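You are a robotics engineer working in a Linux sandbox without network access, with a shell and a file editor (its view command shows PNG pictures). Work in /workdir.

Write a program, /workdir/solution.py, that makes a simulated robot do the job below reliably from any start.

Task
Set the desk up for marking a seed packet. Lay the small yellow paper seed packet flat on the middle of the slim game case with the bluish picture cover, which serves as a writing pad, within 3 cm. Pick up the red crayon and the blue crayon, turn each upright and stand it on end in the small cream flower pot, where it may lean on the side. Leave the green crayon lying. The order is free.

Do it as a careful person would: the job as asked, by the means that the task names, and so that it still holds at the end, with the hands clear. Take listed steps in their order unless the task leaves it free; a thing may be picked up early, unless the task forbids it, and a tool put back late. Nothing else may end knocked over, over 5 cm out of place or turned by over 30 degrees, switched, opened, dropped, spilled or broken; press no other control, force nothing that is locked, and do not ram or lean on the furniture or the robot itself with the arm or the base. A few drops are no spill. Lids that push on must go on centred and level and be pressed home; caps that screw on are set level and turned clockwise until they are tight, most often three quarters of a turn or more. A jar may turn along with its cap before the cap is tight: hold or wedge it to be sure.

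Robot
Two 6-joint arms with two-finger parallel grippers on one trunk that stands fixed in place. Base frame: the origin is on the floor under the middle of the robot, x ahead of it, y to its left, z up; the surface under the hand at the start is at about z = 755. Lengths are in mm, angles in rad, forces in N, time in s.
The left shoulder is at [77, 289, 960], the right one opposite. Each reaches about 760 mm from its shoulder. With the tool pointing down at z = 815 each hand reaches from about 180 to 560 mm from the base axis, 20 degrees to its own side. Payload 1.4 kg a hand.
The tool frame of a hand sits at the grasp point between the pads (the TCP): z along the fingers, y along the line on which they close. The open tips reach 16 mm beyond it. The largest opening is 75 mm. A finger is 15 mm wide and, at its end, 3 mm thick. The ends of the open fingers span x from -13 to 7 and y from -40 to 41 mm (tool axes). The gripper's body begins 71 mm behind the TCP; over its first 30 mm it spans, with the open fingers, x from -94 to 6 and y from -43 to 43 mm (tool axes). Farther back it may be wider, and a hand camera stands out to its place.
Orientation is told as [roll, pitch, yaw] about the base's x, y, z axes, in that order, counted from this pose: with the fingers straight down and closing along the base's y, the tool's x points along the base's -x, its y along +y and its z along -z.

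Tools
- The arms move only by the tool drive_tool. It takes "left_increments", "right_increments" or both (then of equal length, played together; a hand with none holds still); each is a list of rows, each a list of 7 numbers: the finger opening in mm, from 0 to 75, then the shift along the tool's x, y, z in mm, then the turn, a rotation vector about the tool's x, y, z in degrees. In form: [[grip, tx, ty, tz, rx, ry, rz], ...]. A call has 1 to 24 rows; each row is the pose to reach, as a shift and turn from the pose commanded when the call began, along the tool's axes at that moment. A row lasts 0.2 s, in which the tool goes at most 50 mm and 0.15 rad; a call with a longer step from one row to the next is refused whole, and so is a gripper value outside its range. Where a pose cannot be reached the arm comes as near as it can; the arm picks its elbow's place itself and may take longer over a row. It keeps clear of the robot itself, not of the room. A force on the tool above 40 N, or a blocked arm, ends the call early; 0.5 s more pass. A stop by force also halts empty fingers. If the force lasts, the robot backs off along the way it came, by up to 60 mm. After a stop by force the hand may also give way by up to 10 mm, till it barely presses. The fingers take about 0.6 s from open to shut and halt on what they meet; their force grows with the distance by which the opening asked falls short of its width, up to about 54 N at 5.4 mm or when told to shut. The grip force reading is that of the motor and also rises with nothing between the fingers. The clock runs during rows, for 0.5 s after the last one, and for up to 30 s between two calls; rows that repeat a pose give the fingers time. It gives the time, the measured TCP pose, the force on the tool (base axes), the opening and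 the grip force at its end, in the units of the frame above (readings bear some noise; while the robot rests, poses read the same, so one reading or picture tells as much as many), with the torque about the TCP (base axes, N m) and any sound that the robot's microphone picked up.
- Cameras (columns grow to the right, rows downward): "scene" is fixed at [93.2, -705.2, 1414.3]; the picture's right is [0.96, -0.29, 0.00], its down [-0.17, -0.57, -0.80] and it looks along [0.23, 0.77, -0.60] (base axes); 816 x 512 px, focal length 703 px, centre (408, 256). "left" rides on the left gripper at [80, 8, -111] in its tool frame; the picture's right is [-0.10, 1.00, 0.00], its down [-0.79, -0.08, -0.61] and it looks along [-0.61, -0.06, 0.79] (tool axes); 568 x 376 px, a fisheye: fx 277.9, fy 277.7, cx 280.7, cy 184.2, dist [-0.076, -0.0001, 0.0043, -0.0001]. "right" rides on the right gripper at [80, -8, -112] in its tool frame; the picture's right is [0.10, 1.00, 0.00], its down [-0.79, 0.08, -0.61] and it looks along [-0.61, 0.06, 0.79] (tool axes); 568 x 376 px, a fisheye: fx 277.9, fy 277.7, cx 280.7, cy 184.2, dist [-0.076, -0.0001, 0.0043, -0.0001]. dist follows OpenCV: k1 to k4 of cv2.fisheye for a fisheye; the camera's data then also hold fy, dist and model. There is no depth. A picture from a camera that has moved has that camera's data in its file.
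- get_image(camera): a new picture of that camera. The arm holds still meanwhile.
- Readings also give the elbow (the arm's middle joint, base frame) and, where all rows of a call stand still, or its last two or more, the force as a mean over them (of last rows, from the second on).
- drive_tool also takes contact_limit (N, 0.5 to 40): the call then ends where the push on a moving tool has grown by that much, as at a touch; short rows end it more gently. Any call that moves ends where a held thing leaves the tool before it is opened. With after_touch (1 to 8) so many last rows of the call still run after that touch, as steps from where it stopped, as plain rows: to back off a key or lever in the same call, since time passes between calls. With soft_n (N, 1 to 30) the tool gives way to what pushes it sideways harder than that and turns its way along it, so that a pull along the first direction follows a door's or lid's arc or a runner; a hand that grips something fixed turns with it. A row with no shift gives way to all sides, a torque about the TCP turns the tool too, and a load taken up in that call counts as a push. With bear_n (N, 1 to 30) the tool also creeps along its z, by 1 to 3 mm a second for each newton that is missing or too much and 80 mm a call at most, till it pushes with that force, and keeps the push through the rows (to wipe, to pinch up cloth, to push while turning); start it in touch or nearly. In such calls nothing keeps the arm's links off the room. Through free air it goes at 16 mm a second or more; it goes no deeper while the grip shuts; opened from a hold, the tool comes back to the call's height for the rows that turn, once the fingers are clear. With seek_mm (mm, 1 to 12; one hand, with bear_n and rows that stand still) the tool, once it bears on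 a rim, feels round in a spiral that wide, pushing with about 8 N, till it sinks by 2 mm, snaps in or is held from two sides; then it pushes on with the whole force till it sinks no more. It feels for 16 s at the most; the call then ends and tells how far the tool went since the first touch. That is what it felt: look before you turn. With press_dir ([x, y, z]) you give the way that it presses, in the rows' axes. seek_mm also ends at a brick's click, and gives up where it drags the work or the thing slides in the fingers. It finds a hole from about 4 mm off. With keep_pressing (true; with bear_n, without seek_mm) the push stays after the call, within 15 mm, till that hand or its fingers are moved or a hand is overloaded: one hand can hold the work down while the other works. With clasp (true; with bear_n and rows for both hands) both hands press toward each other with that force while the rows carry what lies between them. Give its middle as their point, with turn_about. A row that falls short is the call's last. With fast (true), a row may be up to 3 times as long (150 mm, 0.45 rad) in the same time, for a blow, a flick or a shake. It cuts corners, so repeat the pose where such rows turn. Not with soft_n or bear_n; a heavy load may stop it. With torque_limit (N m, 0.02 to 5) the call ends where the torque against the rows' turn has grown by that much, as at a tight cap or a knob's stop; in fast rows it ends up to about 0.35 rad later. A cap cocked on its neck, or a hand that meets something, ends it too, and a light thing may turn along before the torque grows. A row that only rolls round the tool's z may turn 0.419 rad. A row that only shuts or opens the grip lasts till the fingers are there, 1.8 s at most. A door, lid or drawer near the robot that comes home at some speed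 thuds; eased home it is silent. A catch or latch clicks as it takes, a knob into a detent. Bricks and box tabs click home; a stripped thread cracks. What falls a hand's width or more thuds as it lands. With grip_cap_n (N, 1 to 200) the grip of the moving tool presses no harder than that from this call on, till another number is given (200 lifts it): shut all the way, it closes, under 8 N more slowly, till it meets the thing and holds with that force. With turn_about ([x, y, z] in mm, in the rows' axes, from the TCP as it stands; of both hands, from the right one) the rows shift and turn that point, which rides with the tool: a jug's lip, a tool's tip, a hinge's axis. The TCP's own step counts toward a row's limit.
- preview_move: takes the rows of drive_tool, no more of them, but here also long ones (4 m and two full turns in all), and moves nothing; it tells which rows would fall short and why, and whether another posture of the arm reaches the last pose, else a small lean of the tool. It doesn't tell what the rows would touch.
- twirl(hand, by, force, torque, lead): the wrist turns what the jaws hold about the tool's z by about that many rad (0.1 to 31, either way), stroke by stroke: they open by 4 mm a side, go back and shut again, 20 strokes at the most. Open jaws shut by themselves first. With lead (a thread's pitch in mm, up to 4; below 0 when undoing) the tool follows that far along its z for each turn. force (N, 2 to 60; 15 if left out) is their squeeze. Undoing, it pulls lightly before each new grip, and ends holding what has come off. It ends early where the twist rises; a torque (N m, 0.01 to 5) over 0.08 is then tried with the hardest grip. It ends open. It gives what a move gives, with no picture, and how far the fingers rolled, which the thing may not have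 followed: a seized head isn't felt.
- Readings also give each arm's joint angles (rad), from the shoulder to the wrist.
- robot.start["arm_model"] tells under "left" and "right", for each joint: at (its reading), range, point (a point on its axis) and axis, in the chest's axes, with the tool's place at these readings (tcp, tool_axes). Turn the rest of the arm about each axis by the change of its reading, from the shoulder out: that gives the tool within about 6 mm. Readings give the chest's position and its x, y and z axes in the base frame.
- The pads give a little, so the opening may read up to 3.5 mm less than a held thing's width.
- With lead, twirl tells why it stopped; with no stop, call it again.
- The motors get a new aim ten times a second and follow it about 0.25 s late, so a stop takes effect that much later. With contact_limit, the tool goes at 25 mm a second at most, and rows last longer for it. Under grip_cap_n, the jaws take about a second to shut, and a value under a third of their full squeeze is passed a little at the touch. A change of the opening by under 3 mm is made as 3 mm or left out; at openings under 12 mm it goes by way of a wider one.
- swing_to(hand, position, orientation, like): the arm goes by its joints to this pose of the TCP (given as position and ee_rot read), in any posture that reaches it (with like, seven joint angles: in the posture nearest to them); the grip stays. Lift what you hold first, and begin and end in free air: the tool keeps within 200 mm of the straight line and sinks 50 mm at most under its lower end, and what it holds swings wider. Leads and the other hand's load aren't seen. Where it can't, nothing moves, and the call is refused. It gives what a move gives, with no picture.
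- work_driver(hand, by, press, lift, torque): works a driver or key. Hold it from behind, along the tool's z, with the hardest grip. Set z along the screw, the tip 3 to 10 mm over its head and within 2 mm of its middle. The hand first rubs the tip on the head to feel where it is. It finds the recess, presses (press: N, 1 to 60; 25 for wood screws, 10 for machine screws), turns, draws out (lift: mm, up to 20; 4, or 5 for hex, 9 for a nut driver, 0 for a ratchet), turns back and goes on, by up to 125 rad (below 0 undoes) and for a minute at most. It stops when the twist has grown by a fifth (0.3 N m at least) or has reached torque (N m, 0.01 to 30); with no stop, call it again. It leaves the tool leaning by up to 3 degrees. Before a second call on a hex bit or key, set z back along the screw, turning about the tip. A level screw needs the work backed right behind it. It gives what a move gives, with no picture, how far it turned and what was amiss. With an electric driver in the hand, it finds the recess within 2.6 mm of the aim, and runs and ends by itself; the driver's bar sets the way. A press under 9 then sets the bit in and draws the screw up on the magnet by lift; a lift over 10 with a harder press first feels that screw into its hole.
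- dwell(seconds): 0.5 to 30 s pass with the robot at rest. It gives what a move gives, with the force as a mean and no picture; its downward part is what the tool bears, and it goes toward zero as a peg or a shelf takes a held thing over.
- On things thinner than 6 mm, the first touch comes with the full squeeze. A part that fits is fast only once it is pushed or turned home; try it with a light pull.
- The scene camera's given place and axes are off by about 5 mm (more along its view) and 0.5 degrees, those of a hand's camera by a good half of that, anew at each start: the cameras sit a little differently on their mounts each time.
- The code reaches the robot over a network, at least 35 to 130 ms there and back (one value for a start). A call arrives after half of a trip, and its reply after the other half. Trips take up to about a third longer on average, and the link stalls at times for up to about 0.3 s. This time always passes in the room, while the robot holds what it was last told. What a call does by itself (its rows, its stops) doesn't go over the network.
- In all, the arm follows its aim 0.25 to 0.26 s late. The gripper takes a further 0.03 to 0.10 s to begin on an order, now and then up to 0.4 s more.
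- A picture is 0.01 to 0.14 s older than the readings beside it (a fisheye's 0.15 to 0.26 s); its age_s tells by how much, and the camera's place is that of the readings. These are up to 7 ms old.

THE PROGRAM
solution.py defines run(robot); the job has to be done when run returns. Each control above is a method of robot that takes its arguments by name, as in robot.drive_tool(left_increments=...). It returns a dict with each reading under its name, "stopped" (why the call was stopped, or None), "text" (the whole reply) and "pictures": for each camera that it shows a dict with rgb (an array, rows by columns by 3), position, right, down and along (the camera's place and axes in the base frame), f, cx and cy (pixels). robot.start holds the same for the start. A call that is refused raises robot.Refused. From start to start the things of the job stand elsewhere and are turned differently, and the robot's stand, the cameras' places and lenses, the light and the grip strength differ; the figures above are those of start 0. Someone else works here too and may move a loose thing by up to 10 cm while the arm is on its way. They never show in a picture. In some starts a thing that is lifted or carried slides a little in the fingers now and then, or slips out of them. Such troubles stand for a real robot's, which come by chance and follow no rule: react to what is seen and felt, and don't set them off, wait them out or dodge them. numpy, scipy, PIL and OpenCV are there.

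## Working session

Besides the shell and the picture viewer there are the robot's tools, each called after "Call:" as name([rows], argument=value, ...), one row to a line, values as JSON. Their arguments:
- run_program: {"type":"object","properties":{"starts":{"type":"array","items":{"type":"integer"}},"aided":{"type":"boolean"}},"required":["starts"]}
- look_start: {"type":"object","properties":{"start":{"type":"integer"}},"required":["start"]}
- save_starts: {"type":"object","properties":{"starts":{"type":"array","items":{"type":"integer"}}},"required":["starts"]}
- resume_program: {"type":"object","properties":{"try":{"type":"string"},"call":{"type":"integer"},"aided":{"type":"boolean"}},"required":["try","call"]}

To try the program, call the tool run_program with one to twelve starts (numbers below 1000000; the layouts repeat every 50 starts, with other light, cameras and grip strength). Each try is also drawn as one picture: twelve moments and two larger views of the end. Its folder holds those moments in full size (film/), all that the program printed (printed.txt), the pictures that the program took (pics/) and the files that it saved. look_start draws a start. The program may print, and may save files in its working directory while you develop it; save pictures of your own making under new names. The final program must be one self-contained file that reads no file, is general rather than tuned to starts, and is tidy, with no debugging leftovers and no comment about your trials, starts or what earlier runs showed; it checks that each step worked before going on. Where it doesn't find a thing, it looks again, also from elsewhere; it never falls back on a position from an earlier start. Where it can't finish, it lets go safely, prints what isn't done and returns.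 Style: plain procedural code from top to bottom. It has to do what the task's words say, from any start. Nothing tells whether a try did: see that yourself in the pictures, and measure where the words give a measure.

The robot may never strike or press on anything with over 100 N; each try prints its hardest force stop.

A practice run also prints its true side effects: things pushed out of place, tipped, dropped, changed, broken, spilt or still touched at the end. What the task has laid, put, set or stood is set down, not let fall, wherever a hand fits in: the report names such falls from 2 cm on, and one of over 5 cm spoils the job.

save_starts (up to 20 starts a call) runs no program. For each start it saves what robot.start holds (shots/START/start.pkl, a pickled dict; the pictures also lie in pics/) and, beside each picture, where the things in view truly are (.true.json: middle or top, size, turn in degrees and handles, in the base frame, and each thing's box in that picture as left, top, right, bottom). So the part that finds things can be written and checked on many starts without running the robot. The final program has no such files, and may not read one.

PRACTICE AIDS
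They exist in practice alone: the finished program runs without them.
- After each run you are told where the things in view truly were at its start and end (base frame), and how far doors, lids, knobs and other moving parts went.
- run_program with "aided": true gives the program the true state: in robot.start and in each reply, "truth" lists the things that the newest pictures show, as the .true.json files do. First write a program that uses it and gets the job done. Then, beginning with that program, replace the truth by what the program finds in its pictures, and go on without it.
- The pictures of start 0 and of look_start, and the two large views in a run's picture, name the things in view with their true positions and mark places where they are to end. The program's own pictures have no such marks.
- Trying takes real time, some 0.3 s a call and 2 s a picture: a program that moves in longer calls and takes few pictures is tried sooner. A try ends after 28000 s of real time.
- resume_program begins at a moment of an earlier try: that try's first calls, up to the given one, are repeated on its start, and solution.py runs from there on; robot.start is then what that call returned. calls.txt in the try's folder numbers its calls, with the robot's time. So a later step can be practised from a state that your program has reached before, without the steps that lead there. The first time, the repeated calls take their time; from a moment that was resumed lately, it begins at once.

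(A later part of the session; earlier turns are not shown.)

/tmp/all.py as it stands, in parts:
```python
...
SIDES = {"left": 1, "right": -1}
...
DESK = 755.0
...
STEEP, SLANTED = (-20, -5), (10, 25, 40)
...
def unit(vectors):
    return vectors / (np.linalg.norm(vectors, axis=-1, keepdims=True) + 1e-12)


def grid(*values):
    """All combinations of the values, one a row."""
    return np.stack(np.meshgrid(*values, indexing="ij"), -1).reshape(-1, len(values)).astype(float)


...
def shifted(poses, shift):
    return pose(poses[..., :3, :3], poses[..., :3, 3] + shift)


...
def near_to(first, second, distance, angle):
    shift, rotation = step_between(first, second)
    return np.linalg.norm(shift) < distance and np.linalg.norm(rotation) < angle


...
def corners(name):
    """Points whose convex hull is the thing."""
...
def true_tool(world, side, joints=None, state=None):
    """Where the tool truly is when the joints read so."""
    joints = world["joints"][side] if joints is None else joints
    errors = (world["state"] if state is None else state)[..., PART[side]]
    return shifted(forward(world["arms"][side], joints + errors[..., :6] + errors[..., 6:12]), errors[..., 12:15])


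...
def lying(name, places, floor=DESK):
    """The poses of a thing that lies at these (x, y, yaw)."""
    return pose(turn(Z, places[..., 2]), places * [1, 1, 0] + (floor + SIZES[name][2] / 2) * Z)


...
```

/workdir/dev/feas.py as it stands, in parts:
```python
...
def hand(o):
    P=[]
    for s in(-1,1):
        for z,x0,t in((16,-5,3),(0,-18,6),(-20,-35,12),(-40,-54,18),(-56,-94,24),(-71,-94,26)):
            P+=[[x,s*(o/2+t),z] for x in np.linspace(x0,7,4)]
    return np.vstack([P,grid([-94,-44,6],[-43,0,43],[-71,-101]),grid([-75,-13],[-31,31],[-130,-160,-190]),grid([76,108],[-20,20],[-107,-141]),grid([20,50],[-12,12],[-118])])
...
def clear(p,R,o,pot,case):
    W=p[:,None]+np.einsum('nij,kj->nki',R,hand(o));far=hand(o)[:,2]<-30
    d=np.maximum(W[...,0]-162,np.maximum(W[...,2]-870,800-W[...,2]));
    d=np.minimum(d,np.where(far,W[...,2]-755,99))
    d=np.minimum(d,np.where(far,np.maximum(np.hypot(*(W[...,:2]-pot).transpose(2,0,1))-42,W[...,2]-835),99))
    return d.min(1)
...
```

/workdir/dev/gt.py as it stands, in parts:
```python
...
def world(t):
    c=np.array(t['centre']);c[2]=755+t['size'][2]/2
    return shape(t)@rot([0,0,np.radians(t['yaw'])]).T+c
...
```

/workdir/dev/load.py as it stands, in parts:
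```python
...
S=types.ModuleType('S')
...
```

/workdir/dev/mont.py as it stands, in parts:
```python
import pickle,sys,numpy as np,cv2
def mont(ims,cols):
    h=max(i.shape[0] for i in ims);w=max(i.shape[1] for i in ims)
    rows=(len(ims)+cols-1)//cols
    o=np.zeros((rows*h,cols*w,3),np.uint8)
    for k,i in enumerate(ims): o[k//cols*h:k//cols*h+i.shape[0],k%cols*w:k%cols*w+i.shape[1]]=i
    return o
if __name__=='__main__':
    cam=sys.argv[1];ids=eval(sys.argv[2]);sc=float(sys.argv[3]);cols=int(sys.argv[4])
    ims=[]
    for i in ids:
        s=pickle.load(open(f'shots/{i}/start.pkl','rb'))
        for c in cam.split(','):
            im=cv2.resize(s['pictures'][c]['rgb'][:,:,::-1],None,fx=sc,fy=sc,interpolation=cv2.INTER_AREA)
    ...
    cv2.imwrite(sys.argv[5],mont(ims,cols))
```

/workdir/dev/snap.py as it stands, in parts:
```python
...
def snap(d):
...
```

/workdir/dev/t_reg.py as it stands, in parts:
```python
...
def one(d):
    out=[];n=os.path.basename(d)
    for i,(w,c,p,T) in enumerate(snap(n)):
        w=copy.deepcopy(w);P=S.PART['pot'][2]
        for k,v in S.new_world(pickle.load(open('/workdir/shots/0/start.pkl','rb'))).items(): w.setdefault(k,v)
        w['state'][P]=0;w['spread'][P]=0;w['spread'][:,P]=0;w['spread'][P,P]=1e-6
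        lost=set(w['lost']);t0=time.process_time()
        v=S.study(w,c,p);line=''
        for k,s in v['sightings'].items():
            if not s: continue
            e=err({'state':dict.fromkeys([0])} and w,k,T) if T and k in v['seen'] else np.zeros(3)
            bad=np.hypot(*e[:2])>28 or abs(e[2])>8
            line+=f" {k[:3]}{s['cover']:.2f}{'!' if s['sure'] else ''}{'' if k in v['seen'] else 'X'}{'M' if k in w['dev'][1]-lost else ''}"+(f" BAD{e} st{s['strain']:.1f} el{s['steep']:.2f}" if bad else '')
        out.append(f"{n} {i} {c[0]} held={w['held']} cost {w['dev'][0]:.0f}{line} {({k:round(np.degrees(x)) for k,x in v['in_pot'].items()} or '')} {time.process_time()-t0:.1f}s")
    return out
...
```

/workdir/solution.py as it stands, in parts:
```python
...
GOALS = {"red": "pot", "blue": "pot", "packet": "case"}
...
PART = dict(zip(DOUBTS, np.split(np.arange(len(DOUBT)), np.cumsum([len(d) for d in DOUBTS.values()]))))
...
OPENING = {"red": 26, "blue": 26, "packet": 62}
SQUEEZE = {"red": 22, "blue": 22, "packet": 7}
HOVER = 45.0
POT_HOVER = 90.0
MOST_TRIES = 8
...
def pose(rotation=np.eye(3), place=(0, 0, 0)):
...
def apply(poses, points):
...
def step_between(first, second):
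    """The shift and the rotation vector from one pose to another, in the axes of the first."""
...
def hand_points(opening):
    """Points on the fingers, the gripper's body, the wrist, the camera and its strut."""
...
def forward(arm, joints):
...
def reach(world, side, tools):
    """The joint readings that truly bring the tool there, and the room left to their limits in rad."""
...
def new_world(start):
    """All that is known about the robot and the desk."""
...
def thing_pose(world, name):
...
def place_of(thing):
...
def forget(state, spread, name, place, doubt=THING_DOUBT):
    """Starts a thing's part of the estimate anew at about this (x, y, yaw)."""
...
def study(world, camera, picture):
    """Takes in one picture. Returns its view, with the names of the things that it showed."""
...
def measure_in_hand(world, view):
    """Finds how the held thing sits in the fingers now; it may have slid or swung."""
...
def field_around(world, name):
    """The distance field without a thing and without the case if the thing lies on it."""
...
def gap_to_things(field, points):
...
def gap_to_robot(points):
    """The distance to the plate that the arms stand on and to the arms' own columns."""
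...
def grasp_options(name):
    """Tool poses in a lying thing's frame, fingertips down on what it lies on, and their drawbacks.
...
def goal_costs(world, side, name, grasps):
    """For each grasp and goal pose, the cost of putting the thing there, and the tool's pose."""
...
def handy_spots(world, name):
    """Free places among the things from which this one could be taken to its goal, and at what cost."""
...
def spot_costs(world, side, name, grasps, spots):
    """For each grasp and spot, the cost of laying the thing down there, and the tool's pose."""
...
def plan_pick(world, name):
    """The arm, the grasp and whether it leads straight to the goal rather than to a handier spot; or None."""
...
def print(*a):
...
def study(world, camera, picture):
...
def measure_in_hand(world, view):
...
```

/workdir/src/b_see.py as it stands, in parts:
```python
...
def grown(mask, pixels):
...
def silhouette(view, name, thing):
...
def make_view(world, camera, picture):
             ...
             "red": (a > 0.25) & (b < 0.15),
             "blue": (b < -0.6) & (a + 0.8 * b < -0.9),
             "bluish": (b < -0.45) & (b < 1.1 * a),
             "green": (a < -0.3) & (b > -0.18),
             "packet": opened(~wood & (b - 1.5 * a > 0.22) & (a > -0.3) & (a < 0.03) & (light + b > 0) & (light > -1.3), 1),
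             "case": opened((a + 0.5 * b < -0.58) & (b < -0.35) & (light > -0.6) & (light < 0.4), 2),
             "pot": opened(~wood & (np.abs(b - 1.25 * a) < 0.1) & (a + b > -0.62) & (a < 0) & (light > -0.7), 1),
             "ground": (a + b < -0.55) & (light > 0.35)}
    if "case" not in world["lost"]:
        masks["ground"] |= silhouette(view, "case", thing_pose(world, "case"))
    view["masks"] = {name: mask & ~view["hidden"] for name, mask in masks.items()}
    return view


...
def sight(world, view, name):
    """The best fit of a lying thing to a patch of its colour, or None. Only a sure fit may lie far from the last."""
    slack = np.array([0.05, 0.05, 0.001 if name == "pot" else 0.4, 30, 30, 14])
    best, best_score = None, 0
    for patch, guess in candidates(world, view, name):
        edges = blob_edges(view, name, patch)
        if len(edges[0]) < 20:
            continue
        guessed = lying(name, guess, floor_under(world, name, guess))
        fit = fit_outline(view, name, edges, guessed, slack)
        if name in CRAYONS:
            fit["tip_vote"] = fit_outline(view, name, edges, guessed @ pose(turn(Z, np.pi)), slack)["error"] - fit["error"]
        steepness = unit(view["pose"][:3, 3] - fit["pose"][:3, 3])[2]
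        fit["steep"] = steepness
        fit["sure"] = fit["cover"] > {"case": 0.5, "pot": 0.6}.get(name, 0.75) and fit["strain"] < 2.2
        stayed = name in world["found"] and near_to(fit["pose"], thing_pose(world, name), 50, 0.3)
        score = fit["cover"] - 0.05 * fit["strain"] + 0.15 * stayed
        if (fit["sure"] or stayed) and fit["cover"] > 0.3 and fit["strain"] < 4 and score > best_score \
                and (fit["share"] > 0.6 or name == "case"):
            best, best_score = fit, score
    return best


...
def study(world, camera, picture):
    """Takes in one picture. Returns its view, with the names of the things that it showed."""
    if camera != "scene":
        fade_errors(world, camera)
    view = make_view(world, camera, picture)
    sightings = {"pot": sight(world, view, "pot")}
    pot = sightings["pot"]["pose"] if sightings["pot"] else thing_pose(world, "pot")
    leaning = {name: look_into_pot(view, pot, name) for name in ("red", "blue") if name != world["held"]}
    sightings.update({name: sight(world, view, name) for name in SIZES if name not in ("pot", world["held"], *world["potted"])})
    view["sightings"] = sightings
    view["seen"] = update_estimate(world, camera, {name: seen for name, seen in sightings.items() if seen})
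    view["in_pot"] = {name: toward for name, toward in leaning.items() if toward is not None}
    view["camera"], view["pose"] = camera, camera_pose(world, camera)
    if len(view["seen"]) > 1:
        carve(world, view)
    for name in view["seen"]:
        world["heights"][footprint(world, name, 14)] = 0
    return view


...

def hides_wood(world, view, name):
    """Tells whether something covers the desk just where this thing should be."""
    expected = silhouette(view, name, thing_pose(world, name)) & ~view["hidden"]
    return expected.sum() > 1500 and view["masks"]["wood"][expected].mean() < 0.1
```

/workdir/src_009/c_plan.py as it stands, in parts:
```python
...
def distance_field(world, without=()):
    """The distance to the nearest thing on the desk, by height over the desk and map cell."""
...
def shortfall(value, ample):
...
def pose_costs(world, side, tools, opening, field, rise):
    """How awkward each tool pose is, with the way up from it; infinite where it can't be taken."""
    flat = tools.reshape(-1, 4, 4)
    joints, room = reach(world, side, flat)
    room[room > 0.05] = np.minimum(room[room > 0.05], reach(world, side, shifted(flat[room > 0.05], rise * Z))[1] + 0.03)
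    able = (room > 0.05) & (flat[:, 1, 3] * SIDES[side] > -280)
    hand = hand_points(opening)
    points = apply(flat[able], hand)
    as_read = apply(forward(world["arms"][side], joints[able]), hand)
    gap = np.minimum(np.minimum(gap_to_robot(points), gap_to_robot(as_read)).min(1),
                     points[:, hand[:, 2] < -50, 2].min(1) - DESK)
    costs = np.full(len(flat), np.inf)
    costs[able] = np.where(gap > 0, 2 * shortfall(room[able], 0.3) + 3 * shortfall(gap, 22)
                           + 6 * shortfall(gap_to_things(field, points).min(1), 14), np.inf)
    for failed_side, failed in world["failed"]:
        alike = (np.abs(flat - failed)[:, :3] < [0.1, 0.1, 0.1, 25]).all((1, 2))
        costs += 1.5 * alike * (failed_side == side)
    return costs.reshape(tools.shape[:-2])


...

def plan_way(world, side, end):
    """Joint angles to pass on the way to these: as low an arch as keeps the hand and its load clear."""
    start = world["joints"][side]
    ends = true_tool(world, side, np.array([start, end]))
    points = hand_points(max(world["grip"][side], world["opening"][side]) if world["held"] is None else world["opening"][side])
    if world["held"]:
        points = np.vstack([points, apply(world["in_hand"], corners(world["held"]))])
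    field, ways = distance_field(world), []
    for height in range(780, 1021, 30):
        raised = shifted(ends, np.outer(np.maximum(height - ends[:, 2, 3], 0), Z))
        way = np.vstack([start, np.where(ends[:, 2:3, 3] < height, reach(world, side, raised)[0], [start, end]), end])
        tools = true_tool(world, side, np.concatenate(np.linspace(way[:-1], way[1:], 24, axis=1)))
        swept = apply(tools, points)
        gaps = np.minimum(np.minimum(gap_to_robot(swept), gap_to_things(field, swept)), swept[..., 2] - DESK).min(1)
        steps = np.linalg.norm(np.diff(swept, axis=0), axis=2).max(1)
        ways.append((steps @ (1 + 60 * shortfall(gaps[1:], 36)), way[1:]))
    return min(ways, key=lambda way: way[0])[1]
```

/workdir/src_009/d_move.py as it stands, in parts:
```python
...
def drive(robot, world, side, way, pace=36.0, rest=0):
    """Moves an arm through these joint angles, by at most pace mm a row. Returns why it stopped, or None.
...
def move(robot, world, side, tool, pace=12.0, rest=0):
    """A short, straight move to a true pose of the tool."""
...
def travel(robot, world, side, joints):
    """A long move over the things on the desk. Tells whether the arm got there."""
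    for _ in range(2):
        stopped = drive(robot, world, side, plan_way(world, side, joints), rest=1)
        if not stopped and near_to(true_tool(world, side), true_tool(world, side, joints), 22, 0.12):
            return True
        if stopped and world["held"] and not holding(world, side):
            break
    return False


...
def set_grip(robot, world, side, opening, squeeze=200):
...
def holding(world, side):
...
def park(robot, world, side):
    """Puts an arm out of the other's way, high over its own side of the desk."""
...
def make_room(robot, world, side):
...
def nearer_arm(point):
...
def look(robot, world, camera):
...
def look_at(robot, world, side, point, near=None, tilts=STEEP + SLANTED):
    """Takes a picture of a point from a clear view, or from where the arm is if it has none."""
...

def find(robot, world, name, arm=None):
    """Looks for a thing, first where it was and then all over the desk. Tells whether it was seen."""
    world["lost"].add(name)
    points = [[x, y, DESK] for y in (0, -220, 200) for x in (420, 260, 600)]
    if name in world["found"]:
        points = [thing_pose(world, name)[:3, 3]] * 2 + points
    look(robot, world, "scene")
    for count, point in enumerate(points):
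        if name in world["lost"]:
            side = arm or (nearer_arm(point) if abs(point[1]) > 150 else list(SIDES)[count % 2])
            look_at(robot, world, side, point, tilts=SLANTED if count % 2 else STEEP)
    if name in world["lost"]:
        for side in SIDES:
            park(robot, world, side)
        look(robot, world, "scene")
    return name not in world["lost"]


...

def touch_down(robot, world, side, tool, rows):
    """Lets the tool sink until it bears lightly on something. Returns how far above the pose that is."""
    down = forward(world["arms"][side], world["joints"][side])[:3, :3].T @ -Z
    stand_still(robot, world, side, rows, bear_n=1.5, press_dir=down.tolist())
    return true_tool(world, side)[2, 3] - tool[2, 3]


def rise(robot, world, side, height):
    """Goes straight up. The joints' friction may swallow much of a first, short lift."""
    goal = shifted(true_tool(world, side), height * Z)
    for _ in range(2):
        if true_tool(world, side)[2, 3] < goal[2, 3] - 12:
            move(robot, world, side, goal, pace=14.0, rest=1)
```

View /tmp/a.png

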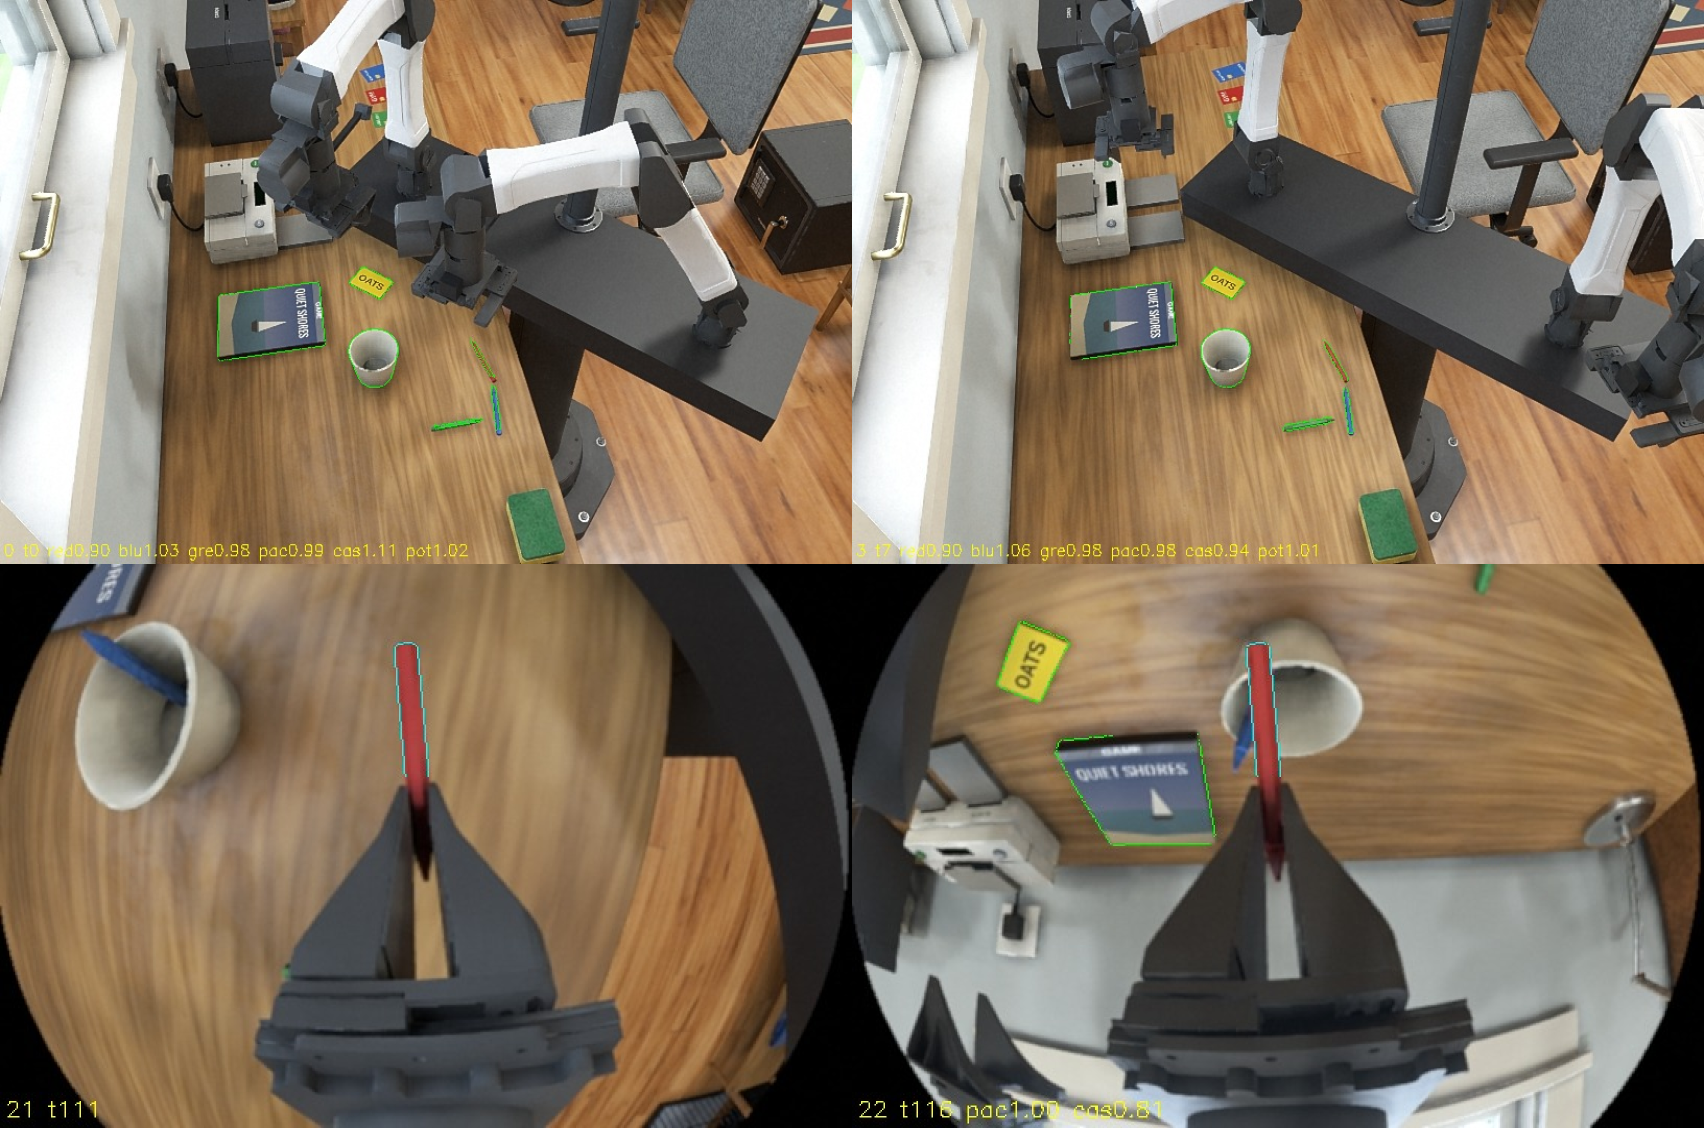

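```bash
cd /workdir && cat > /tmp/t3.py <<'E'
import sys;sys.path.insert(0,'/workdir/dev')
from load import *
from snap import snap
np.set_printoptions(precision=2)
for k in (4,22):
  w,c,p,T=snap('009_start8')[k]
  print(w['state'][S.PART['packet']],w['state'][S.PART['right']])
  for tr in (0,1):
    if tr: w['state'][S.PART['packet']]=[231,-284,np.radians(93)];w['state'][S.PART['right']]=0;w['state'][S.PART['left']]=0
    g,d=S.grasp_options('packet');th=S.thing_pose(w,'packet');F=S.field_around(w,'packet');hand=S.hand_points(62)
    for side in S.SIDES:
        for i in range(0,len(g),9):
            T_=th@g[i];j,room=S.reach(w,side,T_);P=S.apply(T_,hand);R=S.apply(S.forward(w['arms'][side],j),hand)
            h,l,t=S.Rotation.from_matrix(T_[:3,:3]@S.DOWN).as_euler('ZXY',degrees=True)
            if room>-0.1 and k==22: print(tr,side,f"h{h:.0f} t{-t:.0f}",j,f"room {room:.2f} gap {S.gap_to_robot(P).min():.0f} read {S.gap_to_robot(R).min():.0f} things {S.gap_to_things(F,P).min():.0f}")
E
python3 /tmp/t3.py; grep -l preview runs/*/solution.py; cat dev/plate2.py | head -40
```

```text
[ 219.71 -284.83   -1.53] [-0.    0.02  0.01  0.04 -0.02 -0.04 -0.    0.    0.    0.   -0.   -0.    6.29 -3.03  1.18  0.    0.    0.   -0.31  0.45  0.18]
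[ 216.67 -287.84   -1.53] [-0.01  0.01  0.01  0.06 -0.02 -0.04 -0.   -0.   -0.    0.01 -0.   -0.    7.31 -2.99  1.91 -0.    0.    0.   -0.63  0.42  0.08]
0 left h-88 t35 [ 1.29  1.19  0.85  0.45  1.44 -0.24] room 0.16 gap -4 read 1 things 66
0 right h-88 t-25 [-0.56  0.33  2.65  0.32  1.24  0.96] room 0.40 gap -1 read 6 things 4
0 right h-88 t-10 [-0.36  0.1   2.77  0.25  1.43  1.2 ] room 0.29 gap -2 read 8 things 22
0 right h-88 t5 [-0.09 -0.04  2.82  0.26  1.68  1.47] room 0.24 gap -3 read 9 things 42
0 right h-88 t20 [ 0.21 -0.04  2.79  0.35  1.94  1.78] room 0.26 gap -4 read 7 things 60
0 right h-88 t35 [0.49 0.14 2.69 0.51 2.14 2.04] room -0.08 gap -4 read 3 things 66
0 right h92 t-25 [ 0.73  0.36  2.6   0.37  1.93 -0.8 ] room 0.45 gap -7 read 0 things 60
0 right h92 t-10 [ 0.55  0.13  2.73  0.27  1.75 -1.02] room 0.32 gap -7 read 4 things 61
0 right h92 t5 [ 0.3  -0.03  2.81  0.25  1.51 -1.27] room 0.25 gap -6 read 5 things 51
0 right h92 t20 [ 0.01 -0.06  2.81  0.31  1.25 -1.58] room 0.24 gap -4 read 5 things 17
0 right h92 t35 [-0.3   0.1   2.73  0.45  1.02 -1.95] room 0.11 gap -2 read 5 things 0
1 left h-87 t35 [ 1.26  1.17  0.91  0.46  1.42 -0.21] room 0.18 gap 9 read 9 things 61
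1 right h93 t-25 [ 0.66  0.39  2.55  0.46  1.93 -0.92] room 0.50 gap 6 read 6 things 48
1 right h93 t-10 [ 0.49  0.18  2.67  0.36  1.73 -1.13] room 0.38 gap 7 read 7 things 44
1 right h93 t5 [ 0.26  0.05  2.74  0.34  1.49 -1.36] room 0.32 gap 7 read 8 things 48
1 right h93 t20 [ 0.    0.03  2.74  0.39  1.22 -1.62] room 0.32 gap 9 read 9 things 26
1 right h93 t35 [-0.26  0.17  2.66  0.53  0.99 -1.95] room 0.11 gap 12 read 12 things 0
1 right h-87 t-25 [-0.5   0.37  2.59  0.42  1.2   0.97] room 0.47 gap 13 read 14 things 12
1 right h-87 t-10 [-0.32  0.17  2.7   0.34  1.41  1.2 ] room 0.36 gap 12 read 13 things 24
1 right h-87 t5 [-0.08  0.04  2.74  0.34  1.66  1.43] room 0.31 gap 11 read 12 things 43
1 right h-87 t20 [0.18 0.04 2.73 0.42 1.92 1.71] room 0.33 gap 10 read 11 things 54
1 right h-87 t35 [0.44 0.19 2.63 0.57 2.13 2.03] room 0.03 gap 9 read 10 things 61
runs/003_start0/solution.py
runs/006_start33/solution.py
import sys;sys.path.insert(0,'/workdir/dev')
from gt import *
from mont import mont
def tri(obs):
    A=[];b=[]
    for i,u in obs:
        p=pickle.load(open(f'shots/{i}/start.pkl','rb'))['pictures']['scene'];d=camR(p)@[(u[0]-408)/p['f'],(u[1]-256)/p['f'],1];d/=np.linalg.norm(d)
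        M=np.eye(3)-np.outer(d,d);A.append(M);b.append(M@p['position'])
    return np.linalg.lstsq(np.vstack(A),np.concatenate(b),rcond=None)[:2]
print(tri([(1,(374,133)),(3,(619,481)),(8,(742,383))]))
print(tri([(1,(72,507)),(3,(527,175)),(5,(402,32))]))
print(tri([(1,(375,163)),(8,(731,399))]))
import glob
ims=[]
L=pickle.load(open('runs/004_start1/log.pkl','rb'));T=all_truth(L)
for d in('runs/004_start1','runs/004_start2','runs/004_start16'):
  L=pickle.load(open(d+'/log.pkl','rb'));T=all_truth(L);G=pickle.load(open(d+'/gt.pkl','rb'))
  P=[r['pictures'][k['camera']] for n,k,r in L if n=='get_image']
  for p,g in zip(P,G):
    for t in T:
        if t['name']=='flower pot':
            c=np.array(t['centre']);u=proj(p,c,g['R'],g['C'])[0];dist=np.linalg.norm(c-g['C'])
            if dist<290 and 80<u[0]<480 and 50<u[1]<150 and len(ims)<12:
                z=(c-g['C'])/dist;x=np.cross(z,[0,0,1]);x/=np.linalg.norm(x);y=np.cross(z,x)
                a,b=np.meshgrid(np.arange(-60,60,.25),np.arange(-60,60,.25))
                U=proj(p,c+a.reshape(-1,1)*x+b.reshape(-1,1)*y,g['R'],g['C']).reshape(480,480,2).astype('f4')
                im=cv2.remap(p['rgb'][:,:,::-1],U[...,0],U[...,1],cv2.INTER_CUBIC)
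                for r,h in((41.5,819),(28,755),(25,759)):
                    X=np.c_[ring(r,40)+c[:2],np.full(40,h)]-g['C'];X=X/(X@z)[:,None]*dist
                    for w in X: cv2.circle(im,(int(240+4*w@x),int(240+4*w@y)),1,(255,0,255) if r!=25 else (0,255,0))
                ims.append(im)
cv2.imwrite('/tmp/a.png',mont(ims,4))
```

```bash
cd /workdir && export OMP_NUM_THREADS=1 OPENBLAS_NUM_THREADS=1 && python3 dev/t_plan.py "range(35)" 1 > /tmp/plan.txt 2>&1; python3 - <<'E'
import re
for l in open('/tmp/plan.txt'):
    if l.startswith('=='): h=l.strip();continue
    m=re.search(r'costs \[(.*?)\]',l)
    if not m: print(l);continue
    c=min(float(x) for x in m.group(1).split())
    if c>3.2: print(h[:50],l[:190].strip())
E
```

```text
== 3 pot [526.  34.] case [709. -86.] packet [277. -36.] 33 costs [inf 5.3] 0.8s right [278. -35. 771.] h33 t-5 l0 RELAY [280. -34. 771.] h90 t-5 l0 3.3
== 6 pot [380. 144.] case [550.  10.] packet [ 240. -135.] -44 costs [7.3 8.4] 0.9s right [ 242. -137.  772.] h-44 t-25 l0 -> [550.   8. 786.] h-90 t-25 l0 1.0
== 12 pot [442. -71.] case [ 725. -176.] packet [ 314. -150.] 138 costs [3.7 4.6] 0.8s right [ 311. -148.  772.] h-42 t35 l0 -> [ 718. -178.  794.] h15 t51 l0 2.2
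== 19 pot [294. 160.] case [564.  32.] blue   [250.  70.] -161 costs [inf 4.1] 1.1s left [273.  74. 775.] h19 t-0 l15 RELAY [330.  53. 775.] h60 t-0 l15 0.2
== 34 pot [428.  99.] case [644. -22.] packet [219. -22.] -76 costs [3.6 5.9] 0.8s right [221. -28. 771.] h104 t45 l-0 -> [638. -25. 785.] h30 t45 l0 0.1
```

```bash
cd /workdir && cat runs/006_start33/solution.py | tail -45; head -c 1800 runs/006_start33/printed.txt; ls runs/006_start33
```

```text
import numpy as np
from scipy.spatial.transform import Rotation as Rot
DOWN=np.diag([-1.,1,-1])
def rot(v): return Rot.from_rotvec(v).as_matrix()
def from_rpy(r): return Rot.from_euler('xyz',r).as_matrix()@DOWN
def to_rpy(R): return Rot.from_matrix(R@DOWN).as_euler('xyz')
def tool_axes(yaw,tilt):
    """yaw: heading of the side away from the camera; tilt>0: fingers point along the heading, camera lowered"""
    return rot([0,0,yaw])@rot([0,-tilt,0])@DOWN
J=[0,1,3,4,5,6]
def make_arm(start,side):
    m=start['arm_model'][side];c=np.array(start['chest position']);A=np.array(start['chest axes']).T
    return dict(at=np.array(m['at'])[J],lim=np.array(m['range'])[J],pt=np.array(m['point'])[J]@A.T+c,ax=np.array(m['axis'])[J]@A.T,
      tcp=A@np.array(m['tcp'])+c,R=A@np.array(m['tool_axes']).T)
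def fk(a,q):
    R=np.eye(3);t=np.zeros(3);P=[];X=[]
    for p,x,d in zip(a['pt'],a['ax'],q-a['at']):
        P.append(R@p+t);X.append(R@x);Q=rot(x/np.linalg.norm(x)*d)
        t=R@(p-Q@p)+t;R=R@Q
    return R@a['tcp']+t,R@a['R'],np.array(P),np.array(X)
def ik(a,p,R,q=None):
    q=a['at'].copy() if q is None else q.copy()
    for i in range(60):
        p0,R0,P,X=fk(a,q);e=np.r_[p-p0,200*Rot.from_matrix(R@R0.T).as_rotvec()]
        if np.abs(e).max()<.05: return q,True
        Jm=np.r_[np.cross(X,p0-P).T,200*X.T]
        d=np.linalg.solve(Jm.T@Jm+4*np.eye(6),Jm.T@e);d*=min(1,.3/np.abs(d).max())
        q=np.clip(q+d,a['lim'][:,0],a['lim'][:,1])
    return q,False
def run(robot):
    robot.swing_to(hand='left',position=[240,420,1020],orientation=[0,0,.6])
    a=make_arm(robot.start,'right')
    for yaw,tilt,op in((90,0,24),(90,0,75),(90,-25,24),(135,-20,24),(0,0,24),(0,30,60),(0,-20,24),(90,30,60)):
        R=tool_axes(np.radians(yaw),np.radians(tilt));p=np.array([330,30,860.])
        robot.swing_to(hand='right',position=p.tolist(),orientation=to_rpy(R).tolist())
        robot.drive_tool(right_increments=[[op,0,0,0,0,0,0]])
        xs=list(range(300,180,-5))[:23]
        rows=[[op,*(R.T@(np.array([x,30,771])-p)),0,0,0] for x in [330]+xs]
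        print(yaw,tilt,op,robot.preview_move(right_increments=rows)['text'][:420])
90 0 24 right hand would fall short: row 22, 23, 24 (row 22: the arm would meet the robot's body; short by 8.0 mm and 0.0 rad; no clear posture reaches the last pose from here; it does with the tool turned by [0.0, 0.262, 0.0] rad about the base axes)
90 0 75 right hand would fall short: row 18, 19, 20, 21, 22, 23, 24 (row 18: the arm would meet the robot's body; short by 7.0 mm and 0.0 rad; no clear posture reaches the last pose from here)
Traceback (most recent call last):
  File "solution.py", line 35, in run
    robot.swing_to(hand='right',position=p.tolist(),orientation=to_rpy(R).tolist())
    ~~~~~~~~~~~~~~^^^^^^^^^^^^^^^^^^^^^^^^^^^^^^^^^^^^^^^^^^^^^^^^^^^^^^^^^^^^^^^^^
Refused: it found no way there; nothing moved
calls.txt
film
film.png
pics
printed.txt
solution.py
```

```bash
cd /workdir && python3 - <<'E'
p='src/b_see.py';s=open(p).read()
s=s.replace('''    if "case" not in world["lost"]:
        masks["ground"] |= silhouette(view, "case", thing_pose(world, "case"))
''','''    sheen = (np.abs(b - 2 * a) < 0.1) & (np.abs(a + 0.08) < 0.08) & (light > -0.3)
    masks["ground"] |= sheen & ~grown(silhouette(view, "pot", thing_pose(world, "pot")), 8)
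    if "case" not in world["lost"]:
        masks["ground"] |= silhouette(view, "case", thing_pose(world, "case"))
''')
s=s.replace('''        steepness = unit(view["pose"][:3, 3] - fit["pose"][:3, 3])[2]
        fit["steep"] = steepness
''','')
s=s.replace('''    view["in_pot"] = {name: toward for name, toward in leaning.items() if toward is not None}
''','''    view["in_pot"] = {name for name in leaning if leaning[name] is not None and "pot" in view["seen"]}
    for name in view["in_pot"] & world["lost"]:
        if name not in world["potted"] or unit(view["pose"][:3, 3] - pot[:3, 3])[2] > 0.9:
            world["potted"][name] = leaning[name]
''')
a=s.index('def hides_wood')
s=s[:a]+'''def still_there(world, view, name):
    """Tells whether the view shows a thing, or at least something that covers the desk where it should be."""
    expected = ~grown(~silhouette(view, name, thing_pose(world, name)), 4) & ~view["hidden"]
    return name in view["seen"] or expected.sum() > 200 and view["masks"]["wood"][expected].mean() < 0.06
'''
open(p,'w').write(s)

p='src/c_plan.py';s=open(p).read()
s=s.replace('''    gap = np.minimum(np.minimum(gap_to_robot(points), gap_to_robot(as_read)).min(1),
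                     points[:, hand[:, 2] < -50, 2].min(1) - DESK)
''','''    gap = np.minimum(np.minimum(gap_to_robot(points) + 8, gap_to_robot(as_read)).min(1),
                     points[:, hand[:, 2] < -50, 2].min(1) - DESK)
''')
a=s.index('def plan_way')
s=s[:a]+'''def plan_way(world, side, end, wide):
    """Joint angles to pass on the way to these: as small an arch, up and outward, as keeps hand and load clear."""
    start = world["joints"][side]
    ends = true_tool(world, side, np.array([start, end]))
    points = hand_points(world["opening"][side] if world["held"] else max(world["grip"][side], world["opening"][side]))
    if world["held"]:
        points = np.vstack([points, apply(world["in_hand"], corners(world["held"]))])
    outward = (ends[:, :3, 3] - world["arms"][side]["points"][0]) * [1, 1, 0]
    field, ways = distance_field(world), []
    for height, radius in grid(np.arange(930 if wide else 780, 1021, 30), [300] if wide else [0, 300]):
        shifts = np.outer(np.maximum(height - ends[:, 2, 3], 0), Z) \\
            + unit(outward) * np.maximum(radius - np.linalg.norm(outward, axis=1, keepdims=True), 0)
        between = np.where(shifts.any(1)[:, None], reach(world, side, shifted(ends, shifts))[0], [start, end])
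        way = np.vstack([start, between, end])
        swept = apply(true_tool(world, side, np.concatenate(np.linspace(way[:-1], way[1:], 24, axis=1))), points)
        gaps = np.minimum(np.minimum(gap_to_robot(swept), gap_to_things(field, swept)), swept[..., 2] - DESK).min(1)
        steps = np.linalg.norm(np.diff(swept, axis=0), axis=2).max(1)
        ways.append((steps @ (1 + 60 * shortfall(gaps[1:], 36)), way[1:]))
    return min(ways, key=lambda way: way[0])[1]
'''
open(p,'w').write(s)

p='src/d_move.py';s=open(p).read()
s=s.replace('''    for _ in range(2):
        stopped = drive(robot, world, side, plan_way(world, side, joints), rest=1)
''','''    for wide in (False, False, True):
        stopped = drive(robot, world, side, plan_way(world, side, joints, wide), rest=1)
''')
a=s.index('def find(');b=s.index('def touch_down')
s=s[:a]+'''def missing(world, name):
    return name in world["lost"] and name not in world["potted"]


def find(robot, world, name, arm=None):
    """Looks for a thing, first where it was and then all over the desk. Tells whether it was seen lying."""
    world["lost"].add(name)
    points = [[x, y, DESK] for y in (0, -220, 200) for x in (420, 260, 600)]
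    if name in world["found"]:
        points = [thing_pose(world, name)[:3, 3]] * 2 + points
    look(robot, world, "scene")
    for count, point in enumerate(points):
        if missing(world, name):
            side = arm or (nearer_arm(point) if abs(point[1]) > 150 else list(SIDES)[count % 2])
            look_at(robot, world, side, point, tilts=SLANTED if count % 2 else STEEP)
    if missing(world, name):
        for side in SIDES:
            park(robot, world, side)
        look(robot, world, "scene")
    return name not in world["lost"]


def approach(robot, world, side, tool, heights, name=None):
    """Comes down over a pose in steps, each of which takes up the error that the last one left.

    After the first step it looks whether the named thing is still under the hand. Returns the pose
    as corrected by that look, or None if the thing is gone or the arm was stopped.
    """
    for count, height in enumerate(heights):
        if move(robot, world, side, shifted(tool, height * Z)):
            return None
        if name and count == 0:
            before, view = thing_pose(world, name), look(robot, world, side)
            if not still_there(world, view, name):
                world["lost"].add(name)
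            if name in world["lost"] or not near_to(before, thing_pose(world, name), 14, 0.15):
                return None
            tool = shifted(tool, (thing_pose(world, name) - before)[:3, 3])
    return tool


'''+s[b:]
open(p,'w').write(s)
E
sed -i "s/ st{s\['strain'\]:.1f} el{s\['steep'\]:.2f}/ st{s['strain']:.1f}/; s/{({k:round(np.degrees(x)) for k,x in v\['in_pot'\].items()} or '')}/{v['in_pot'] or ''}/; s/bad=np.hypot(\*e\[:2\])>28 or abs(e\[2\])>8/bad=(np.hypot(*e[:2])>28 or abs(e[2])>8) and k!='green'/" dev/t_reg.py
export OMP_NUM_THREADS=1 OPENBLAS_NUM_THREADS=1; python3 dev/t_reg.py '009*' | cut -c1-220; grep -E "start0 4 |start8 2[12] " /tmp/reg.txt
```

```text
209 pictures
009_start0 1 l held=None cost 13 pot0.85! red0.92!M blu1.00! gre1.04! pac0.81! cas0.38  0.3s
009_start0 2 r held=None cost 4 pot0.87! red1.04! blu0.98! gre0.42X pac0.66 cas0.43  0.3s
009_start0 13 r held=None cost 0 pot0.30 red0.62 gre0.83!M pac0.89!  0.2s
009_start3 21 s held=blue cost -1 pot1.05! gre1.05! pac0.95! cas0.95!M {'red'} 0.2s
009_start6 12 l held=None cost 7 blu0.88!M BAD[-6.6 54.6  7.7] st0.3 pac0.59 cas0.95!  0.2s
009_start6 13 l held=None cost 3 blu0.87!M pac0.61 cas0.94!  0.2s
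009_start8 15 s held=None cost -1 pot0.58X red0.88! gre1.00! pac0.39 cas1.11!  0.2s
009_start0 4 l held=None cost 7 pot0.38 blu0.50 pac0.53  0.1s
009_start8 21 l held=red cost 2 pot0.73! {'blue'} 0.1s
009_start8 22 l held=red cost 5 pot0.60 pac1.00! cas0.81! {'blue'} 0.1s
```

```bash
cd /workdir && cat > src/e_task.py <<'E'

# ---------------------------------------------------------------- the job

def let_go(robot, world, side, opening, doubt=1.0):
    """Opens the fingers. The thing is then taken to lie, with this share of doubt, under where it was held."""
    name = world["held"]
    forget(world["state"], world["spread"], name, place_of(true_tool(world, side) @ world["in_hand"]), doubt)
    world["held"] = None
    set_grip(robot, world, side, opening)


def see_again(robot, world, side, name):
    """Makes sure where a thing under the hand lies. Tells whether it is still in that hand's view."""
    if name in look(robot, world, side)["seen"]:
        return True
    find(robot, world, name)
    return False


def come_over(robot, world, name, side, grasp):
    """Brings the open hand over a thing. Returns the tool's pose for the grasp, or None if a new plan is needed."""
    make_room(robot, world, side)
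    world["grip"][side] = OPENING[name]
    planned = thing_pose(world, name) @ grasp
    if not travel(robot, world, side, reach(world, side, shifted(planned, HOVER * Z))[0]):
        world["failed"].append((side, planned))
        return None
    for _ in range(3):
        if not see_again(robot, world, side, name):
            return None
        tool = thing_pose(world, name) @ grasp
        if not near_to(planned, tool, 25, 0.2):
            return None
        if np.linalg.norm((true_tool(world, side) - tool)[:2, 3]) < 12:
            break
        move(robot, world, side, shifted(tool, HOVER * Z), rest=1)
    return tool


def close_on(robot, world, name, side, grasp):
    """Lowers the open fingers around a thing and shuts them. Tells whether they hold it."""
    tool = approach(robot, world, side, thing_pose(world, name) @ grasp, (28, 19, 13, 9), name)
    if tool is None:
        return False
    above = touch_down(robot, world, side, tool, 8)
    offset = step_between(tool, true_tool(world, side))[0]
    print(f"DEV touch above {above:.1f} aside {offset[1]:.1f}")
    if above > 12 or abs(offset[1]) > 7:
        return False
    set_grip(robot, world, side, 0, SQUEEZE[name])
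    along = (np.linalg.inv(thing_pose(world, name)) @ true_tool(world, side))[0, 3] - grasp[0, 3]
    world["held"], world["in_hand"] = name, np.linalg.inv(shifted(grasp, along * X))
    world["taken_at"] = true_tool(world, side)
    return holding(world, side)


def pick_up(robot, world, name, side, grasp):
    """Takes a lying thing and lifts it. Tells whether it is in the fingers."""
    tool = come_over(robot, world, name, side, grasp)
    if tool is None:
        return False
    if close_on(robot, world, name, side, grasp):
        rise(robot, world, side, tool[2, 3] + HOVER)
        if holding(world, side):
            measure_in_hand(world, look(robot, world, side))
            return True
    if world["held"]:
        let_go(robot, world, side, OPENING[name])
    world["failed"].append((side, tool))
    rise(robot, world, side, tool[2, 3] + HOVER)
    see_again(robot, world, side, name)
    return False


def lay_down(robot, world, side, tool, onto=None):
    """Sets the held thing down under the hand and lets go. Tells whether it did."""
    name = world["held"]
    tool = approach(robot, world, side, tool, (26, 12), onto)
    if tool is None:
        return False
    above = touch_down(robot, world, side, tool, 12)
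    print(f"DEV lay above {above:.1f}")
    if above > 15:
        return False
    let_go(robot, world, side, OPENING[name], doubt=0.15)
    rise(robot, world, side, tool[2, 3] + HOVER + 10)
    see_again(robot, world, side, name)
    return True


def stand_in_pot(robot, world, side, tool):
    """Lowers the held crayon till it stands in the pot, lets go and draws the fingers back. Tells whether it did."""
    name = world["held"]
    tool = approach(robot, world, side, tool, (POT_HOVER - 14, 50, 25, 10), "pot")
    if tool is None:
        return False
    above = touch_down(robot, world, side, tool, 7)
    print(f"DEV pot above {above:.1f}")
    if above > 20:
        return False
    let_go(robot, world, side, 22)
    world["lost"].add(name)
    move(robot, world, side, true_tool(world, side) @ pose(place=[-10, 0, -45]), pace=8.0)
    rise(robot, world, side, true_tool(world, side)[2, 3] + 40)
    return True


def lay_aside(robot, world, side):
    """Lays the held thing on a free spot from which it is easier to take to its goal, or else back."""
    name = world["held"]
    costs, tools = spot_costs(world, side, name, np.linalg.inv(world["in_hand"])[None], handy_spots(world, name))
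    choices = [tools[0, costs.argmin()]] if np.isfinite(costs).any() else []
    for tool in [*choices, world["taken_at"]]:
        if holding(world, side) and travel(robot, world, side, reach(world, side, shifted(tool, HOVER * Z))[0]):
            look(robot, world, side)
            if lay_down(robot, world, side, tool):
                return


def best_goal(world, side):
    """The tool's pose for letting the held thing go at its goal, or None."""
    costs, tools = goal_costs(world, side, world["held"], np.linalg.inv(world["in_hand"])[None])
    costs = costs[0] + 0.5 * np.linalg.norm(reach(world, side, tools[0])[0] - world["joints"][side], axis=1)
    return tools[0, costs.argmin()] if np.isfinite(costs.min()) else None


def carry_to_goal(robot, world, side):
    """Takes the held thing to its goal, as seen on the way there, and lets go. Tells whether it did."""
    goal = GOALS[world["held"]]
    hover = POT_HOVER if goal == "pot" else HOVER
    in_view = False
    for _ in range(10):
        if holding(world, side) and goal in world["lost"]:
            in_view = find(robot, world, goal, side)
        tool = best_goal(world, side)
        if tool is None or goal in world["lost"] or not holding(world, side):
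            return False
        over = shifted(tool, hover * Z)
        if in_view and near_to(true_tool(world, side), over, 25, 0.35):
            if stand_in_pot(robot, world, side, tool) if goal == "pot" else lay_down(robot, world, side, tool, goal):
                return True
            rise(robot, world, side, over[2, 3])
            in_view = False
            continue
        if in_view:
            if not travel(robot, world, side, reach(world, side, over)[0]):
                world["failed"].append((side, tool))
            look(robot, world, "scene")
            view = look(robot, world, side)
        else:
            view = look_at(robot, world, side, thing_pose(world, goal)[:3, 3], reach(world, side, over)[0])
        measure_in_hand(world, view)
        in_view = goal in view["seen"] or in_view and still_there(world, view, goal)
        if not in_view:
            world["lost"].add(goal)
    return False


def free_hand(robot, world, side):
    """Ends a hold that has gone wrong. What is still in the fingers is lowered till it rests."""
    name = world["held"]
    if name:
        for _ in range(4):
            if holding(world, side):
                touch_down(robot, world, side, true_tool(world, side), 24)
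        let_go(robot, world, side, OPENING[name])
        world["lost"].add(name)
        rise(robot, world, side, true_tool(world, side)[2, 3] + HOVER)


def check_pot(robot, world, side):
    """Looks into the pot. Only a crayon that shows there counts as standing in it."""
    shown = set()
    for tilts in (STEEP, SLANTED, STEEP):
        view = look_at(robot, world, side, thing_pose(world, "pot")[:3, 3], tilts=tilts)
        shown |= view["in_pot"]
        if shown >= world["lost"] & {"red", "blue"}:
            break
        if "pot" not in view["seen"]:
            find(robot, world, "pot")
    world["potted"] = {name: toward for name, toward in world["potted"].items() if name in shown}


def check_case(robot, world, side):
    """Looks whether the packet lies on the middle of the case."""
    seen = look_at(robot, world, side, thing_pose(world, "case")[:3, 3])["seen"]
    both = all(name in seen or find(robot, world, name) for name in ("case", "packet"))
    offset = np.linalg.norm((thing_pose(world, "packet") - thing_pose(world, "case"))[:2, 3])
    world["laid"] = both and offset < 20


def put_away(robot, world, name):
    """One go at bringing a thing to its goal, or to a handier spot first."""
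    if not all(thing not in world["lost"] or find(robot, world, thing) for thing in (GOALS[name], name)):
        return
    plan = plan_pick(world, name)
    print("DEV plan", name, plan and (plan[0], bool(plan[2])), np.round(world["dev_plan"], 1))
    if plan is None:
        world["lost"].add(name)
        return
    side, grasp, direct = plan
    if not pick_up(robot, world, name, side, grasp):
        return
    if direct and carry_to_goal(robot, world, side):
        (check_case if name == "packet" else check_pot)(robot, world, side)
    elif holding(world, side):
        lay_aside(robot, world, side)
    free_hand(robot, world, side)


def left_to_do(world):
    return [name for name in GOALS if not (world["laid"] if name == "packet" else name in world["potted"])]


def do_job(robot, world):
    for camera in ("scene", *SIDES):
        study(world, camera, robot.start["pictures"][camera])
    for side in SIDES:
        park(robot, world, side)
    look(robot, world, "scene")
    while left_to_do(world):
        name = min(left_to_do(world), key=world["tries"].get)
        if world["tries"][name] == MOST_TRIES:
            return
        world["tries"][name] += 1
        put_away(robot, world, name)
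        if not left_to_do(world):
            other = "pot" if name == "packet" else "case"
            (check_pot if other == "pot" else check_case)(robot, world, nearer_arm(world["state"][PART[other]]))


def run(robot):
    world = new_world(robot.start)
    try:
        do_job(robot, world)
    except robot.Refused as refusal:
        print("The robot refused a move:", refusal)
        for side in SIDES:
            if world["grip"][side] == 0:
                free_hand(robot, world, side)
    for side in SIDES:
        park(robot, world, side)
    for name in left_to_do(world):
        print("Not done:", "the seed packet isn't on the middle of the game case." if name == "packet"
              else f"the {name} crayon doesn't stand in the flower pot.")
E
python3 - <<'E'
p='/workdir/src/d_move.py';s=open(p).read()
s=s.replace('''    """Goes straight up. The joints' friction may swallow much of a first, short lift."""
    goal = shifted(true_tool(world, side), height * Z)
''','''    """Goes straight up to this height. The joints' friction may swallow much of a first, short lift."""
    goal = true_tool(world, side)
    goal[2, 3] = height
''').replace("< goal[2, 3] - 12:","< height - 12:")
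open(p,'w').write(s)
E
cat dev/build.sh; sh dev/build.sh; python3 -m pyflakes solution.py 2>/dev/null | head; python3 -c "import ast;ast.parse(open('solution.py').read())"
```

```text
cd /workdir; cat src/*.py dev/hook.py > solution.py; python3 -m py_compile solution.py && wc -l solution.py
1264 solution.py
```

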